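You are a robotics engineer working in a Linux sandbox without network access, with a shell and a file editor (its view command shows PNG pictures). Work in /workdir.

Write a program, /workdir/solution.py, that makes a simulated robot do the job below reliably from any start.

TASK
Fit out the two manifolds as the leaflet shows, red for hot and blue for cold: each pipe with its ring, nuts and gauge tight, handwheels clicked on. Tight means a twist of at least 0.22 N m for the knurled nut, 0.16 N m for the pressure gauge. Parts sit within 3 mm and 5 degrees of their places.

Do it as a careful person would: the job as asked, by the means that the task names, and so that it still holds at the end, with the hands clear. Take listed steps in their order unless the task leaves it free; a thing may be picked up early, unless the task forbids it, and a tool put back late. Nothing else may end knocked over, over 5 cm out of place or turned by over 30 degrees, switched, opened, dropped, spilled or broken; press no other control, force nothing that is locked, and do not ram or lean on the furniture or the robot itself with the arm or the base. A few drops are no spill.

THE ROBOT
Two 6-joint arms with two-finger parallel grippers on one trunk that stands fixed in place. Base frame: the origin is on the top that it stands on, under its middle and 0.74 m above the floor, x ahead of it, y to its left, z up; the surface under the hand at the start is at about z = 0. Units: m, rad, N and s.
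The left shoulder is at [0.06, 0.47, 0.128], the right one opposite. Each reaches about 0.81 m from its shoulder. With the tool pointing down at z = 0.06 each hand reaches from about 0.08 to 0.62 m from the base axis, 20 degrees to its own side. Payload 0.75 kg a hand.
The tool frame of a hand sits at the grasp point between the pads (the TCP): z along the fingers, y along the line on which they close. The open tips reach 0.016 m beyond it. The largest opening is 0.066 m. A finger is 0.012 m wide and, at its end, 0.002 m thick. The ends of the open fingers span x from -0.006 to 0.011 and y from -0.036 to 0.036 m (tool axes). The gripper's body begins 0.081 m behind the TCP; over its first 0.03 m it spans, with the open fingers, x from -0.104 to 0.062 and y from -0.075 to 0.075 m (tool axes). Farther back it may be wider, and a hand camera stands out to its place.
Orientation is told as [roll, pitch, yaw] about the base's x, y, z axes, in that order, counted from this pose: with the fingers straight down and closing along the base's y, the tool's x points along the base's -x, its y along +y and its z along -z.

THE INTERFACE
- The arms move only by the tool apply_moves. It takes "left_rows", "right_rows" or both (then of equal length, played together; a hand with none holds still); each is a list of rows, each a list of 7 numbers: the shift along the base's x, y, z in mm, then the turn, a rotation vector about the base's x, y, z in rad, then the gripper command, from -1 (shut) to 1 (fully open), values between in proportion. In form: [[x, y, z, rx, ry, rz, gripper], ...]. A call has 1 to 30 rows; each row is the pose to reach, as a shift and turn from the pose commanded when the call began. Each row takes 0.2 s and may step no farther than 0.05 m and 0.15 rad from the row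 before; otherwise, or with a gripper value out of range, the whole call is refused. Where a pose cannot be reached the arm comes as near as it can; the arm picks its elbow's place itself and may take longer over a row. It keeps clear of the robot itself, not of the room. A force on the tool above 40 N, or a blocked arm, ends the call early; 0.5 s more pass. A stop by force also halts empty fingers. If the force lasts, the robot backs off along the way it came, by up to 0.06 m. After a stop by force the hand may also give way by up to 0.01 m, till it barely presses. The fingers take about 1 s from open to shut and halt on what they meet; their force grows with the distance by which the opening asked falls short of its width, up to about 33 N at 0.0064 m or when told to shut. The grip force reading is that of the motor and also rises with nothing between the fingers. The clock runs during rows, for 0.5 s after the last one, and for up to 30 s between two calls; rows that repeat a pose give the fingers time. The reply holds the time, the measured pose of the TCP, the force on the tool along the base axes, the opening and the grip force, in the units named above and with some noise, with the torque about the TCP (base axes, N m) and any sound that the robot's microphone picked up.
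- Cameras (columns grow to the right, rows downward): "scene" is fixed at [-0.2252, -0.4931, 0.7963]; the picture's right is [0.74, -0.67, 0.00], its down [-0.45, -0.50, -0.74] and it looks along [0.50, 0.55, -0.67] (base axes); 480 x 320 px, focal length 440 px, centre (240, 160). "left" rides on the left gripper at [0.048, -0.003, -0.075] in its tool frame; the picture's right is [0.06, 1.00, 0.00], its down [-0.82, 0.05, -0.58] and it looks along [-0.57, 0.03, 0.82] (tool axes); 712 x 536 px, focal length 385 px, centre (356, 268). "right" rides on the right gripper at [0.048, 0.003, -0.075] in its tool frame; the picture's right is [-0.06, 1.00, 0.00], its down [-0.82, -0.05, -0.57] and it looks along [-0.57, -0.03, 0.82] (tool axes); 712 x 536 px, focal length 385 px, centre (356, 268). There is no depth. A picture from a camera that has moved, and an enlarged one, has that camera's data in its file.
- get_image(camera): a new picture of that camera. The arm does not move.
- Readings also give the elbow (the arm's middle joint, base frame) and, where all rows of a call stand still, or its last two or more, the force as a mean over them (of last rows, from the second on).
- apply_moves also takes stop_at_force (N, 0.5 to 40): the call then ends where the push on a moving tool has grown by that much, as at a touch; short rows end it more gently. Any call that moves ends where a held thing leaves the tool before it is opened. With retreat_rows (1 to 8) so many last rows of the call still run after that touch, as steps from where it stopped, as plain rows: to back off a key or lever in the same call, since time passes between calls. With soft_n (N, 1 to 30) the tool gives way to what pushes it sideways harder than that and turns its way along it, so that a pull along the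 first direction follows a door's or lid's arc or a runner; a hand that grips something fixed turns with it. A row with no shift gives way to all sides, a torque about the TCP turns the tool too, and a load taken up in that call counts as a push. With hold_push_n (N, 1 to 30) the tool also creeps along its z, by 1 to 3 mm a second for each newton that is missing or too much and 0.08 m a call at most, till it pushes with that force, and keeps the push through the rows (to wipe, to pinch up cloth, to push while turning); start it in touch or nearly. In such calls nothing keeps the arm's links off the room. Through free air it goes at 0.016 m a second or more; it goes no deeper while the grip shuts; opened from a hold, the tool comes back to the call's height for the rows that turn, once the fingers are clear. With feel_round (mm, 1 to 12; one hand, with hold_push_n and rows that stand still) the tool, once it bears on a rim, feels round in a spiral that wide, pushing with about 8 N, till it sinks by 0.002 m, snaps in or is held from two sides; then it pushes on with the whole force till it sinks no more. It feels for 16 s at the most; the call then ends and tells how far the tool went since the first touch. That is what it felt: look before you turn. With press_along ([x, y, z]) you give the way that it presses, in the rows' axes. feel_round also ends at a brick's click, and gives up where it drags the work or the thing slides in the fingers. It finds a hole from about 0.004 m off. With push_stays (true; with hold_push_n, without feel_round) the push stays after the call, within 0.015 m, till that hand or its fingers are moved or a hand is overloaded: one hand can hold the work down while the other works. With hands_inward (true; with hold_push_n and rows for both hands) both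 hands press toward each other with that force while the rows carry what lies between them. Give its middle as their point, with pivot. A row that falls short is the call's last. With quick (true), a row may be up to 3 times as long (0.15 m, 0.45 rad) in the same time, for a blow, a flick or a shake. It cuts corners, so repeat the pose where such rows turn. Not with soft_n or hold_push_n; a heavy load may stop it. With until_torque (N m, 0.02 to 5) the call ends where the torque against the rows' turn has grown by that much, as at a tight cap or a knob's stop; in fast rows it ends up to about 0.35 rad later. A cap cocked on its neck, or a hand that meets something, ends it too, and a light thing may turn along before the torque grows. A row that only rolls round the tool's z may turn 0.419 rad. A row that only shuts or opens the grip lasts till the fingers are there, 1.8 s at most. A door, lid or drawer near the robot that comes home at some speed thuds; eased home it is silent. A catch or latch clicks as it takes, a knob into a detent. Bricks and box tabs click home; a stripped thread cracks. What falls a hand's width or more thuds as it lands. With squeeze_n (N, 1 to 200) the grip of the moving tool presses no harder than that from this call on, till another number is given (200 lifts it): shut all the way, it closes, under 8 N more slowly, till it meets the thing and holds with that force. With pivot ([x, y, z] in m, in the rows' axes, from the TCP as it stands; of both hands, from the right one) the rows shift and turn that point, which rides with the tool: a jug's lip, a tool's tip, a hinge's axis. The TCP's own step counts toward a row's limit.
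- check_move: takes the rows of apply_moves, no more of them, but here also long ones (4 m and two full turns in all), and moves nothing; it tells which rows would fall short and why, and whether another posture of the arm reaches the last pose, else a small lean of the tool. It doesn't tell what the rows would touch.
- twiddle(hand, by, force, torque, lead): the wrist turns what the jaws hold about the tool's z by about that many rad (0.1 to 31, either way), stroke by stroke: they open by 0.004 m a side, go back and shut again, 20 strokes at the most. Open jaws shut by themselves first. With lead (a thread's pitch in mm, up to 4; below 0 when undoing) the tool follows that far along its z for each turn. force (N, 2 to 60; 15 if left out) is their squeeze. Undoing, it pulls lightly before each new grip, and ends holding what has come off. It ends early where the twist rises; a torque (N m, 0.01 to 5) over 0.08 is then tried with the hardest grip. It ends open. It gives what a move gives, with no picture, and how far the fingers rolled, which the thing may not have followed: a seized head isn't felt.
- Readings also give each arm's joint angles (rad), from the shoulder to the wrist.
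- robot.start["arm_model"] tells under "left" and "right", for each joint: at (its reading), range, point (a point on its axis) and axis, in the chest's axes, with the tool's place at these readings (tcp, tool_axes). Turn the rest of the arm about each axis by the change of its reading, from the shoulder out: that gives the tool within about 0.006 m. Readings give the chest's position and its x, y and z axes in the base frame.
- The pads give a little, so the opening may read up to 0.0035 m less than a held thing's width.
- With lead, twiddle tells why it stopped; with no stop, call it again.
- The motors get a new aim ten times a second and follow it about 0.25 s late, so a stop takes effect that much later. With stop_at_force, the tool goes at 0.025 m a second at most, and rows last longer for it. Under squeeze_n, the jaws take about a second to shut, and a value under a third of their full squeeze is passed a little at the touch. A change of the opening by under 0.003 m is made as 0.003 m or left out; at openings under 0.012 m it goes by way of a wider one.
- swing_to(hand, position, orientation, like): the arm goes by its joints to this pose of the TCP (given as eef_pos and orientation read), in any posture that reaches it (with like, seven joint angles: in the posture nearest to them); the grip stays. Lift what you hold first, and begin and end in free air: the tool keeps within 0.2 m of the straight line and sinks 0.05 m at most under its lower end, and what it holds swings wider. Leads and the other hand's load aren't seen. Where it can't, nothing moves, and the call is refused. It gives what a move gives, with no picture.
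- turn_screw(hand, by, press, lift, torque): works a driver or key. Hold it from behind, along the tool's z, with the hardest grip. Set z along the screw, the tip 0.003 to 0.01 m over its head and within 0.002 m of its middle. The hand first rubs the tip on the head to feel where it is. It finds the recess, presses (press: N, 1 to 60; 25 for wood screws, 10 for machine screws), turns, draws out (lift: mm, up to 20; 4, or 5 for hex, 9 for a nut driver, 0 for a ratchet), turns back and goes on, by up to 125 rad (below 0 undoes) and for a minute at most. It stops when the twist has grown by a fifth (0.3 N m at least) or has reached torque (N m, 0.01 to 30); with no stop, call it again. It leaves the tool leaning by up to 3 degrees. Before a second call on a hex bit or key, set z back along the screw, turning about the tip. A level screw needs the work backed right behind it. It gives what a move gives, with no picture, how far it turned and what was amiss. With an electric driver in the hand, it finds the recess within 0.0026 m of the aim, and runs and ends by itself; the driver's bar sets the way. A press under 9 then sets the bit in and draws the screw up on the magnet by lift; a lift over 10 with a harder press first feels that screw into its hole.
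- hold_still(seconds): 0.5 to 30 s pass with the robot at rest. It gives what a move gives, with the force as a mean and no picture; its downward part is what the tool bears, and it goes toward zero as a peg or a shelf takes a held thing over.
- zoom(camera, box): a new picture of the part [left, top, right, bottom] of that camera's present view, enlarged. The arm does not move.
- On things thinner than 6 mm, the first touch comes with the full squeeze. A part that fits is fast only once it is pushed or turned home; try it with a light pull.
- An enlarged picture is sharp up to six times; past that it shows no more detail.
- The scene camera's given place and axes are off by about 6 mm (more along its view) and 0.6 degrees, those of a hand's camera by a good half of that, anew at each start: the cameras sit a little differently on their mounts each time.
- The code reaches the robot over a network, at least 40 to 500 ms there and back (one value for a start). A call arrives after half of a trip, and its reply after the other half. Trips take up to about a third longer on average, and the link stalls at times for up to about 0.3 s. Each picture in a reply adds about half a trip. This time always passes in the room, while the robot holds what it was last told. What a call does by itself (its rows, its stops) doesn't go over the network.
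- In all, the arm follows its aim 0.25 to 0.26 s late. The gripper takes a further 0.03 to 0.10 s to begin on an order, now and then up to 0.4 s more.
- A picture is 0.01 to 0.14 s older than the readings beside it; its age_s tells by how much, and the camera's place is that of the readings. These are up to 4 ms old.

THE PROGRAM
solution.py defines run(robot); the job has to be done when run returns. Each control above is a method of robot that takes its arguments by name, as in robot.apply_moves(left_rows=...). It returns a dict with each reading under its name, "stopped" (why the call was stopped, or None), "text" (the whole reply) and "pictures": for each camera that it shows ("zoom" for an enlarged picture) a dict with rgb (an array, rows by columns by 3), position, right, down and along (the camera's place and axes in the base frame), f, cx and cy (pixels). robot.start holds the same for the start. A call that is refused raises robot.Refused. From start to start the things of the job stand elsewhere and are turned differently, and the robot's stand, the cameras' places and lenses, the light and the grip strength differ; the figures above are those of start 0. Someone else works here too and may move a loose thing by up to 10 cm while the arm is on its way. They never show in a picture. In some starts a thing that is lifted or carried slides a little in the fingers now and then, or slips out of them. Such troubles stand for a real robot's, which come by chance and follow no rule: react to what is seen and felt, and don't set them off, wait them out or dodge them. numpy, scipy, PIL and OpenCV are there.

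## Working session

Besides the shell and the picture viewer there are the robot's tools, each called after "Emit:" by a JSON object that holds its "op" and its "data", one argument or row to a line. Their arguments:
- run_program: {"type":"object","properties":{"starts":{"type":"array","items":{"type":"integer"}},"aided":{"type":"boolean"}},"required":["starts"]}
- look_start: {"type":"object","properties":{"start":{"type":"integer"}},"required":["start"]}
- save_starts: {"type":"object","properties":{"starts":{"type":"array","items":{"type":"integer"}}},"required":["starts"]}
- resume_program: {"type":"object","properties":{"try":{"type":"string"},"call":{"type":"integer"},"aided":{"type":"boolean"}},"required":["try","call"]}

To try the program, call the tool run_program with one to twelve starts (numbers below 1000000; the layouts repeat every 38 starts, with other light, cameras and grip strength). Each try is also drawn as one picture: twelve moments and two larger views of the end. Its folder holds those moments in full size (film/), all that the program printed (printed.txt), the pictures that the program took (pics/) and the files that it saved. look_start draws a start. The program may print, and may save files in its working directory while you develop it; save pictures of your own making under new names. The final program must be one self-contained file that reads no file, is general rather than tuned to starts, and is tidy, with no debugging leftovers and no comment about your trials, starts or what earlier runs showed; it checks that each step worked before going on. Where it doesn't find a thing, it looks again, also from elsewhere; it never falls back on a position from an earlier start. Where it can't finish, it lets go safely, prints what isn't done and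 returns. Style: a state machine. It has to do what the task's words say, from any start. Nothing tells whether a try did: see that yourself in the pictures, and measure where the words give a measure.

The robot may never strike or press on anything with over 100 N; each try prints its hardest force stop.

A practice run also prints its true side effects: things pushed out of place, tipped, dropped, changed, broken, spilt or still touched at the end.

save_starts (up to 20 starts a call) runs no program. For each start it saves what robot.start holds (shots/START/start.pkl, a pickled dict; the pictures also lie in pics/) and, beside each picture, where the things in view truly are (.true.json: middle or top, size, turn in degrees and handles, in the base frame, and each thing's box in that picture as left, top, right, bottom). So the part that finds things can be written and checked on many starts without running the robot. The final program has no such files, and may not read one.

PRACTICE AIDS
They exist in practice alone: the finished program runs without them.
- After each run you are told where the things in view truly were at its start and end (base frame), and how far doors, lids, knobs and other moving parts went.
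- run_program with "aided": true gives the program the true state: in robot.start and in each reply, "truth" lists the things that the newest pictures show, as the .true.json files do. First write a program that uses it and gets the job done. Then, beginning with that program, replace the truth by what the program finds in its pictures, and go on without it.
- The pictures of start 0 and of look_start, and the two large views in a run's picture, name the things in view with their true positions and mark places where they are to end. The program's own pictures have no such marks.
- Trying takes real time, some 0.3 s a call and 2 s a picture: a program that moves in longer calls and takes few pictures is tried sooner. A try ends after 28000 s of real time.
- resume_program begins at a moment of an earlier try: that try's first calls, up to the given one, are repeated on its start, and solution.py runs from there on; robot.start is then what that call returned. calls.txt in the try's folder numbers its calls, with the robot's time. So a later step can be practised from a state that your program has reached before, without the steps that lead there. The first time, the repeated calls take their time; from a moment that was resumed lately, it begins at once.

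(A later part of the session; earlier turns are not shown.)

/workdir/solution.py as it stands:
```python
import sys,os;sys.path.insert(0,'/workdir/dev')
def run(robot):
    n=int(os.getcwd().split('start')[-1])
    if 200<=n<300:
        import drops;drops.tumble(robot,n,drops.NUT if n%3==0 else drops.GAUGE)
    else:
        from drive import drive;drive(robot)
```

```bash
cd /workdir; ls; wc -l src/*; cat build.sh
```

```text
build
build.sh
dev
fallback_v4.py
pics
runs
shots
solution.py
src
src_old1
src_old2
src_v1
src_v2
src_v3
src_v4
src_v5
src_v6
src_v7
start0
v
  101 src/10_geometry.py
  241 src/20_vision.py
   94 src/30_fixture.py
  119 src/35_parts.py
  306 src/40_arm.py
  101 src/50_survey.py
  255 src/55_table.py
  224 src/60_plan.py
  544 src/70_job.py
 1985 total
#!/bin/bash
# concatenates src/ into build/solution.py
cd /workdir; python - <<'P'
import glob
open('build/solution.py','w').write('\n\n\n'.join(open(f).read().strip('\n') for f in sorted(glob.glob('src/[0-8]*.py')))+'\n')
P
wc -l build/solution.py
```

```bash
cd /workdir; cat src/70_job*
```

```text
# ---------------------------------------------------------------- the state machine

class Job:
    """Each state is a method that does one step, checks it, and returns the next state."""
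    MOST_SETBACKS, MOST_CARRIES, MOST_VIEWS, TOO_COSTLY = 24, 12, 30, 25
    STROKE, FREE_TURN, MOST_TURN, PAD_MIDDLE = 2.72, 16.5, 36, 3.5 * MM

    def __init__(self, robot):
        self.robot, self.arms = robot, [Arm(robot, side) for side in ('left', 'right')]
        self.arm = self.mounter = self.arms[0]
        self.calibration = Calibration(self.arms)
        self.table = Table(self.calibration)
        self.scout = Scout(self.table, self.arms)
        self.seats, self.undone, self.decoys = list(SEATS), [], []
        self.part = self.hold = self.goal = self.entry = None
        self.start_seat()

    def run(self, state):
        retries = {self.approach: self.choose, self.grasp: self.choose, self.aim: self.carry, self.insert: self.carry,
                   self.set_down: self.carry, self.release: self.check, self.tighten: self.screw,
                   self.screw: self.check, self.press: self.check, self.let_go: self.skip, self.finish: None}
        while state:
            if self.setbacks > self.MOST_SETBACKS and self.hold is None and state not in (self.finish, self.done):
                state = self.skip
            try:
                state = state()
            except (Halt, self.robot.Refused):
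                state = self.recover(retries.get(state, state))

    # -- helpers

    @property
    def seat(self):
        return self.seats[0]

    def start_seat(self):
        self.setbacks, self.carries, self.turned, self.table.failed = 0, 0, 0, []
        self.mounter.clicked = False

    def on_seat(self, height):
        return carry(self.calibration.plate, (*self.seat.place, height))

    def missing(self, kind):
        return sum(seat.kind is kind for seat in self.seats) - sum(part.kind is kind for part in self.table.loose)

    def holding(self):
        return abs(self.arm.opening - self.part.kind.width) < 0.004

    def held_point(self, height):
        """A point on the held part's axis, so far above its foot, in the tool's frame."""
        return carry(self.hold, (height - self.part.kind.half) * Z)

    def travel(self, goal, opening=None):
        """Takes the hand, with what it holds, to a pose."""
        arm = self.arm
        if arm.adrift:
            self.lift(arm.tool()[2, 3] + 0.02)
        fingers = finger_points(round(max(arm.opening, opening or 0), 3))
        if self.hold is not None:
            fingers = np.r_[fingers, part_points(self.part.kind, self.hold)]
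        path = Terrain(self.table).route(arm, goal, fingers)
        if opening is not None:
            arm.ask_opening(opening)
        arm.follow(path, rest=True)
        if self.hold is not None and not self.holding():
            raise Halt('the part is gone')

    def lift(self, height):
        """Raises the hand straight up until its tips are at that height."""
        rungs = ladder(self.arm, self.arm.tool(), min(height + TIPS, HIGHEST))
        if rungs:
            self.arm.follow([q for _, q in rungs], rest=True)
        self.arm.anchor()

    def use(self, arm):
        if arm is not self.arm:
            self.travel(parking(self.arm))
            self.arm = arm

    def look(self):
        """Takes a picture with the hand in use, and learns from the plate if it shows."""
        view, rods = self.arm.look(), []
        if self.calibration.place is not None:
            parts = self.table.loose + self.table.mounted
            if self.hold is not None:
                parts = parts + [Part(self.part.kind, self.arm.tool() @ self.hold)]
            rods = moved_rods(inverse(self.calibration.plate), [part.rod() for part in parts])
        self.calibration.sight(view, rods)
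        return view

    def look_out(self, arms):
        """Takes the most telling picture that one of these arms can; an arm must first see the plate."""
        terrain, choices = Terrain(self.table), []
        for arm in arms:
            need = self.table.on_plate(self.scout.cells) * 1.0 if self.calibration.count(arm) < 2 else self.scout.need
            gain, lookout = self.scout.best(arm, terrain, need)
            choices.append((gain * (1.4 if arm is self.arm else 1), arm, lookout))
        _, arm, lookout = max(choices, key=lambda choice: choice[0])
        self.use(arm)
        self.travel(lookout, FULL_OPENING)
        self.scout.note(self.look())

    def upright(self, roll, tips, x):
        """The tool straight down over the seat: its wrist rolled so, its tips at that height, the seat's axis at x."""
        at = self.on_seat(tips + TIPS)
        toward = at - self.arm.shoulder
        axes = about_z(np.arctan2(toward[1], toward[0])) @ DOWN
        axes = axes @ about_z(roll - self.arm.joints(pose(axes, at))[5])
        return pose(axes, at - x * axes[:, 0])

    def seating(self, terrain, arm, part, hold):
        """The cost and the tool's pose for mounting a part as it is held. A fallen one has to be stood up first."""
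        fallen = lean(part.axis) > 1 and not part.kind.two_way
        if fallen or arm is not self.mounter or part.kind is not self.seat.kind:
            return np.inf, None
        middle = self.on_seat(self.seat.lands + part.kind.half)
        cost, tool = terrain.placing(arm, part.kind, hold, middle, self.seat.rise, self.seat.aside)
        return cost + 2 * tilt(hold) ** 2, tool

    def fetching(self, parts):
        """The cheapest way to bring one of the parts to the seat or to a clearing: cost, and part, arm and grasp."""
        at_seat, choices = Terrain(self.table, spare=self.on_seat(0)), []
        clearings = at_seat.clearings(self.mounter)
        for part in parts:
            terrain = Terrain(self.table, but=part)
            choices += [(cost + 1 - part.score, part, arm, tool, hold)
                        for arm in self.arms for cost, tool, hold in terrain.grasps(arm, part)]
        least, plan = self.TOO_COSTLY, None
        for cost, part, arm, tool, hold in sorted(choices, key=lambda choice: choice[0]):
            onward = self.seating(at_seat, arm, part, hold)[0] if cost < least else np.inf
            if cost + RELAY_COST < min(least, cost + onward):
                onward = min(onward, RELAY_COST + at_seat.setting_down(arm, part, hold, clearings)[0])
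            if cost + onward < least:
                least, plan = cost + onward, (part, arm, tool)
        return least, plan

    # -- states that find things

    def wake(self):
        for arm in self.arms:
            arm.anchor()
        return self.find_plate

    def find_plate(self):
        other = self.arms[1]
        other.follow([other.joints(parking(other))], rest=True)
        for yaw, y in itertools.product((0, -0.9, 0.9), (0.2, 0.32, 0.1)):
            self.arm.follow([self.arm.joints(pose(about_z(yaw) @ DOWN, (0.24, y, 0.3)))], rest=True)
            view = self.look()
            if self.calibration.place is not None:
                self.scout.focus(self.calibration.plate[:3, 3], 0.42)
                self.scout.note(view)
                return self.survey
        return self.finish

    def survey(self):
        for arm, count in zip(self.arms, (7, 4)):
            while sum(view.arm is arm for view in self.scout.views) < count:
                self.look_out([arm])
        return self.search

    def search(self):
        """Looks on for the parts whose places aren't known, and takes less sure finds as it goes on."""
        table, scout = self.table, self.scout
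        for _ in range(2):
            self.look_out(self.arms)
        views = [locate(view) for view in scout.views]
        for view in views[scout.used:]:
            table.survey(view)
        table.map()
        scout.used, scout.rounds = len(views), scout.rounds + 1
        for kind in dict.fromkeys(seat.kind for seat in self.seats):
            self.gather(kind)
        table.map()
        wanted = any(self.missing(seat.kind) > 0 for seat in self.seats)
        if any(part.kind is self.seat.kind for part in table.loose) and (not wanted or scout.rounds > 3):
            return self.choose
        return self.search if len(views) < self.MOST_VIEWS else self.skip

    def gather(self, kind):
        """Admits the finds of a kind. Upright ones come first, unless a part has just been lost."""
        scout, finds = self.scout, []
        searches = [(scout.views, kind.rests[:1])]
        if scout.rounds > 3 or self.setbacks and kind is self.seat.kind:
            searches.append((scout.views if scout.rounds == 4 else scout.views[-2:], kind.rests[1:]))
        if scout.rounds > 2 and kind is self.seat.kind:
            searches.append((scout.views[-2:], kind.leans))
        for pictures, ways in searches:
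            if self.missing(kind) > 0:
                for part in self.table.spot(pictures, scout.views, kind, ways, scout.covers):
                    letdowns = sum(decoy.kind is kind and norm(decoy.at - part.at) < 0.02 for decoy in self.decoys)
                    finds.append(part.marked_down(0.15 * letdowns))
                self.admit(finds, 0.65)
        self.admit(finds, max(0.65 - 0.05 * scout.rounds, 0.45))

    def admit(self, finds, least):
        """Adds as many of the finds to the loose parts as are missing, but none where something else is known to be."""
        for part in likeliest(finds):
            if part.score > least and self.missing(part.kind) > 0 and self.table.vacant(part.at):
                if all(norm(part.at - other.at) > 0.015 for other in self.table.loose):
                    self.table.loose.append(part)

    def forget(self, part):
        """Drops a find that did not hold up, and looks anew. If it was unsure, finds there will count for less."""
        self.table.loose.remove(part)
        if part.score < 0.65:
            self.decoys.append(part)
        return self.lost(part.at)

    def lost(self, place):
        self.setbacks += 1
        self.scout.focus(place, 0.14)
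        return self.search

    # -- states that fetch a part

    def choose(self):
        """Picks the part to take for the next seat; or, if that is hemmed in, a neighbour to move out of the way."""
        if not self.seats:
            return self.finish
        kind, loose = self.seat.kind, self.table.loose
        parts = [part for part in loose if part.kind is kind]
        if not parts:
            self.scout.focus(self.calibration.plate[:3, 3], 0.42)
            return self.search
        cost, plan = self.fetching(parts)
        for other in [other for other in loose if other.kind is not kind and any(map(other.adjoins, parts))]:
            if cost > 2 * RELAY_COST:
                moving, way = self.fetching([other])
                loose.remove(other)
                moving += self.fetching(parts)[0]
                loose.append(other)
                if moving < cost:
                    cost, plan = moving, way
        if plan is None:
            self.table.tread(parts[0], 0.012 + 0.003 * self.setbacks)
            self.setbacks += 1
            return self.forget(parts[0])
        self.part, arm, self.goal = plan
        self.use(arm)
        return self.approach

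    def approach(self):
        """Looks at the part from just above it."""
        part = self.part
        self.travel(hover_over(self.goal), part.kind.opening)
        found = self.table.identify(self.look(), part)
        change, part.score = gap(part.T, found.T), found.score
        if found.score < 0.45:
            return self.forget(part)
        self.goal = found.T @ inverse(part.T) @ self.goal
        part.T = found.T
        if norm(change[:3]) > 0.007 or norm(change[3:]) > 0.15:
            self.setbacks += 1
            return self.choose
        return self.grasp

    def grasp(self):
        arm, part = self.arm, self.part
        arm.glide(self.goal, 0.009, touch=True)
        if arm.tool()[2, 3] < self.goal[2, 3] + 0.007:
            arm.settle(self.goal, PINCH, within=1.2 * MM, touch=True)
        miss = carry(arm.tool(), PINCH) - carry(self.goal, PINCH)
        if norm(miss) > 5 * MM or miss[2] > 0.55 * part.kind.half:
            raise Halt('something is in the way')
        arm.relax()
        arm.shut()
        if not self.holding():
            arm.open(part.kind.opening)
            self.table.failed.append(self.goal)
            return self.forget(part)
        self.carries = 0
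        hold = inverse(arm.tool()) @ part.T
        if part.kind.two_way and hold[2, 2] > 0:
            hold = hold @ pose(DOWN)
        axis = unit(hold[:3, 2] * (1, 0, 1))
        self.hold = pose(align(hold[:3, 2], axis) @ hold[:3, :3], hold[:3, 3] * (1, 0, 1))
        self.table.loose.remove(part)
        return self.carry

    def carry(self):
        """Decides whether the held part goes to its seat as it is held, or is first stood on the table to be taken anew."""
        terrain = Terrain(self.table, spare=self.on_seat(0))
        direct, self.goal = self.seating(terrain, self.arm, self.part, self.hold)
        direct += 0.3 * self.carries ** 2
        self.carries += 1
        if self.carries > self.MOST_CARRIES:
            return self.let_go
        if direct > RELAY_COST:
            cost, tool = terrain.setting_down(self.arm, self.part, self.hold, terrain.clearings(self.mounter))
            if cost + RELAY_COST + 1 < direct:
                self.goal = tool
                return self.set_down
        return self.aim if direct < np.inf else self.let_go

    def refit_hold(self, view):
        """Finds how the part sits in the fingers now, and rights the goal by that. Tells whether the goal still does.

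        A ring mirrors what is around it, so it is taken to have moved only where that fits far better.
        """
        kind, before, mount = self.part.kind, self.hold, self.arm.camera.mount
        best, least = None, 0.5
        for angle in [None] * (kind is RING) + sorted(np.arange(-6, 7) * 0.25, key=abs):
            unmoved, hold = angle is None, pose(about_y(angle or 0), PINCH) @ pose(at=-PINCH) @ before
            slide, swivel = (MM, 0) if unmoved else (3 * MM, 0.1)
            spread = np.diag([slide, 0.3 * MM, slide, 0.01, swivel, 0])[:, [0, 2, 1, 3, 4]]
            spread = np.c_[lever(inverse(hold) @ pose(at=PINCH)) @ spread, (0, 0, 0, 0, 0, 0.2)]
            fit = view.best_fit(kind.shape, inverse(mount) @ hold, spread, enough=0.6 if unmoved else 0.75)
            if fit.share > least:
                best, least = fit, fit.share + (0.2 if unmoved else 0.05)
            if best and best.share > 0.65:
                break
        if best is None:
            self.table.failed.append(self.goal)
            return False
        self.hold = mount @ best.T
        axes = align((self.goal @ self.hold)[:3, 2], (self.goal @ before)[:3, 2]) @ self.goal[:3, :3]
        self.goal = pose(axes, (self.goal @ before)[:3, 3] - axes @ self.hold[:3, 3])
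        change = gap(before, self.hold)
        return norm(change[:3]) < 0.005 and norm(change[3:5]) < 0.12

    def set_down(self):
        """Puts the held part in a clearing, from where the mounting arm can take it well."""
        arm, kind = self.arm, self.part.kind
        self.travel(raised(self.goal, HOVER))
        if not (self.refit_hold(self.look()) and arm.reaches(self.goal)):
            return self.carry
        arm.glide(raised(self.goal, 0.008), 0.012)
        arm.glide(raised(self.goal, -1.5 * MM), 0.004, touch=True)
        arm.relax()
        planned = self.goal @ self.hold
        self.table.loose.append(Part(kind, shifted(planned, (arm.tool() @ self.hold - planned)[:3, 3] * (1, 1, 0))))
        self.hold = None
        arm.open(kind.opening)
        self.lift(arm.tool()[2, 3] + 0.02)
        self.setbacks += 1
        return self.choose

    # -- states that mount it

    def aim(self):
        """Looks at the held part and at its seat from close by."""
        seat = self.seat
        self.travel(raised(self.goal, seat.rise, seat.aside))
        view = self.look()
        if not self.holding():
            raise Halt('the part is gone')
        if not (self.refit_hold(view) and self.arm.reaches(raised(self.goal, seat.rise))):
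            return self.carry
        self.entry = self.on_seat(seat.meets)
        if seat.on_pipe:
            pipe, T = PIPES[seat.manifold], pose(at=self.on_seat(0.1))
            spread = lever(pose(at=-0.035 * Z)) @ np.diag([0.4 * MM, 0.4 * MM, 0.5 * MM, 0.03, 0.03, 0])
            rods = [Part(seat.kind, self.arm.tool() @ self.hold).rod(), (self.on_seat(0), self.on_seat(0.09), 0.012)]
            fit = view.fit(pipe.shape, inverse(view.eye) @ T, spread, (12, 10, 8, 6, 4, 3, 2, 2), moved_rods(inverse(T), rods))
            if fit.share < 0.4:
                raise Halt('the pipe does not show')
            self.entry = carry(view.eye @ fit.T, pipe.half * Z)
        return self.insert

    def insert(self):
        """Lowers the part in steps, each only a light push beyond where it is. Where it sticks, it tries to the side."""
        arm, seat = self.arm, self.seat
        guide, axes = self.held_point(seat.meets - seat.catches), self.goal[:3, :3]
        end = self.on_seat(seat.lands + seat.meets - seat.catches)

        def at(foot, side=0):
            share = (seat.catches - foot) / (seat.catches - seat.lands)
            point = self.entry + np.clip(share, 0, 1) * (end - self.entry) * (1, 1, 0) + (foot - seat.catches) * Z
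            return pose(axes, point + side - axes @ guide)

        arm.glide(at(seat.meets + 0.012), 0.015)
        arm.glide(at(seat.catches + 0.004), 0.008, touch=seat.catches < seat.meets)
        foot, side, stalls = seat.catches + 0.003, 0, 0
        arm.settle(at(foot), guide, touch=seat.catches < seat.meets)
        while stalls < 5 and self.holding():
            sliding = seat.on_pipe and seat.lands + 0.012 < foot < seat.catches - 0.006
            wanted = max(foot - (0.02 if sliding else 0.007), seat.lands + 0.005 if sliding else seat.lands - 0.002)
            arm.glide(at(wanted, side), 0.008 if sliding else 0.004, touch=True)
            miss = carry(arm.tool(), guide) - carry(at(wanted), guide)
            before, foot = foot, wanted + miss[2]
            if norm(miss[:2]) > 0.007:
                break
            if foot < seat.lands + 0.0015 or foot < seat.lands + 0.0028 and foot > before - 0.001:
                return self.release
            if foot > before - 0.002 and foot > seat.lands + 0.0028:
                side = min(0.6 + 0.7 * self.carries, 2.6) * MM * (stalls > 0) * about_z(1.9 * (stalls + self.setbacks))[:, 0]
                arm.glide(at(foot + 0.002, side), touch=True)
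                stalls += 1
        raise Halt('the part did not go in')

    def release(self):
        self.arm.relax()
        self.hold = None
        self.arm.open(self.seat.kind.opening)
        return self.fastening() or self.check

    def fastening(self):
        """The state that makes the part fast on its seat, if it still needs one."""
        if self.seat.clicks and not self.arm.clicked:
            return self.press
        return self.screw if self.seat.twist else None

    def straddle(self, roll, x):
        """Turns the open fingers round the seated part, centred so as not to drag it along, and readies them to grip."""
        arm, tips = self.arm, self.seat.tips
        arm.open(min(self.seat.kind.width + 0.013, FULL_OPENING))
        arm.settle(self.upright(arm.q[5], tips, 0), within=1.5 * MM, rest=True)
        arm.roll(roll)
        arm.settle(self.upright(roll, tips, x), within=MM)
        arm.relax()

    def screw(self):
        """Runs the part down its thread with a light grip, stroke by stroke, until it resists or the fingers skid."""
        arm = self.arm
        while self.turned < self.MOST_TURN:
            self.straddle(-self.STROKE, 0.5 * MM)
            arm.shut(squeeze=14)
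            if not self.holding():
                arm.open(self.seat.kind.opening)
                self.setbacks += 3
                return self.check
            centre = arm.tool()[:2, 3]
            while arm.q[5] < self.STROKE - 0.1:
                before, free = arm.q[5], self.FREE_TURN - self.turned
                pace, span = (0.39, free) if free > 0.5 else (0.08, 0.7)
                stopped = arm.roll(min(before + span, self.STROKE), pace, until_torque=0.12)['stopped']
                self.turned += arm.q[5] - before
                if stopped or arm.twist > 0.17 or norm(arm.tool()[:2, 3] - centre) > 0.003:
                    arm.relax()
                    return self.tighten
            arm.relax()
        self.turned = 0
        raise Halt('the thread does not take')

    def tighten(self):
        """Twists with the full grip, in small steps, until the wrist reads the torque that is wanted."""
        arm, seat = self.arm, self.seat
        self.straddle(arm.q[5] - np.pi * (arm.q[5] > 1.9), self.PAD_MIDDLE)
        arm.shut()
        start, twists = arm.q[5], [0, 0, 0]
        while np.mean(twists[-3:]) < seat.twist and arm.q[5] - start < 0.7 and len(twists) < 60:
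            arm.roll(arm.aim[5] + np.clip((seat.twist - twists[-1]) / 5, 0.012, 0.04))
            twists.append(arm.twist)
        tight = np.mean(twists[-3:]) > 0.9 * seat.twist and self.holding()
        arm.relax()
        arm.open(seat.kind.opening)
        if not tight:
            raise Halt('it is not tight')
        return self.done

    def press(self):
        """Presses on the handwheel's hub with shut fingertips until it clicks."""
        arm, seat = self.arm, self.seat
        top = seat.lands + 2 * seat.kind.half
        self.lift(top + 0.012)
        arm.shut()
        roll = arm.q[5]
        arm.glide(self.upright(roll, top + 0.009, self.PAD_MIDDLE), 0.01)
        arm.settle(self.upright(roll, top + 0.007, self.PAD_MIDDLE), within=MM)
        for depth in np.arange(0.003, 0.026, 0.0025):
            arm.glide(self.upright(roll, top - depth, self.PAD_MIDDLE), 0.005, touch=True)
            if arm.clicked or arm.push > 35:
                break
        self.lift(top + 0.02)
        if not arm.clicked:
            raise Halt('there was no click')
        return self.done

    def check(self):
        """Looks whether the part sits on its seat."""
        seat, kind = self.seat, self.seat.kind
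        part = Part(kind, pose(at=self.on_seat(seat.lands + kind.half)))
        for roll in (self.arm.q[5], wrap(self.arm.q[5] + 2)):
            tips = max(part.at[2] + kind.half + 0.03, seat.meets + 0.012)
            self.travel(self.upright(np.clip(roll, -2.6, 2.6), tips, -0.012), FULL_OPENING)
            if self.table.seated(self.look(), part):
                return self.fastening() or self.done
        return self.lost(part.at)

    def done(self):
        seat = self.seat
        self.table.mounted.append(Part(seat.kind, pose(at=self.on_seat(seat.home + seat.kind.half))))
        self.seats.pop(0)
        self.start_seat()
        return self.choose

    # -- states for when things go wrong, and the end

    def recover(self, retry):
        """Backs off after a halt, and goes on with the state 'retry' unless the part was dropped."""
        arm = self.arm
        self.setbacks += 1
        self.table.failed.append(arm.tool() if self.goal is None else self.goal)
        place = arm.tool()[:3, 3]
        try:
            arm.relax()
            if self.hold is None and arm.grip < -0.9:
                arm.open(min(arm.opening + 0.012, FULL_OPENING))
            self.lift(place[2] + 0.03)
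        except (Halt, self.robot.Refused):
            self.setbacks += 1
        if self.hold is not None and not self.holding():
            self.hold = None
            over_seat = arm is self.mounter and norm((place - self.on_seat(0))[:2]) < 0.02
            return self.check if over_seat else self.lost(place)
        return retry

    def let_go(self):
        """Lays a part that can't be stood upright on the table just as it is held."""
        arm, kind, axes = self.arm, self.part.kind, self.arm.tool()[:3, :3]
        lowest = (np.r_[finger_points(kind.opening), part_points(kind, self.hold)] @ axes[2]).min()
        terrain = Terrain(self.table)
        tools = [pose(about_z(spin) @ axes, place + (0.002 - lowest) * Z)
                 for place in terrain.clearings(arm) for spin in SPINS[::2]]
        tool = min(tools, key=lambda T: terrain.rate(arm, T, kind.opening, raised(T, HOVER)), default=arm.tool())
        try:
            self.travel(raised(tool, HOVER))
            arm.glide(tool, 0.008, touch=True)
        finally:
            self.hold = None
            arm.open(kind.opening)
        return self.lost(tool[:3, 3])

    def skip(self):
        """Gives up the present seat and those that build on it."""
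        if self.calibration.place is None or not self.seats:
            return self.finish
        self.undone += [seat for seat in self.seats if seat.place == self.seat.place]
        self.seats = [seat for seat in self.seats if seat not in self.undone]
        self.start_seat()
        return self.choose

    def finish(self):
        for seat in self.undone + self.seats:
            print('Not done:', seat.name)
        if self.calibration.place is not None:
            self.travel(parking(self.arm))
        return None


def run(robot):
    job = Job(robot)
    job.run(job.wake)
```

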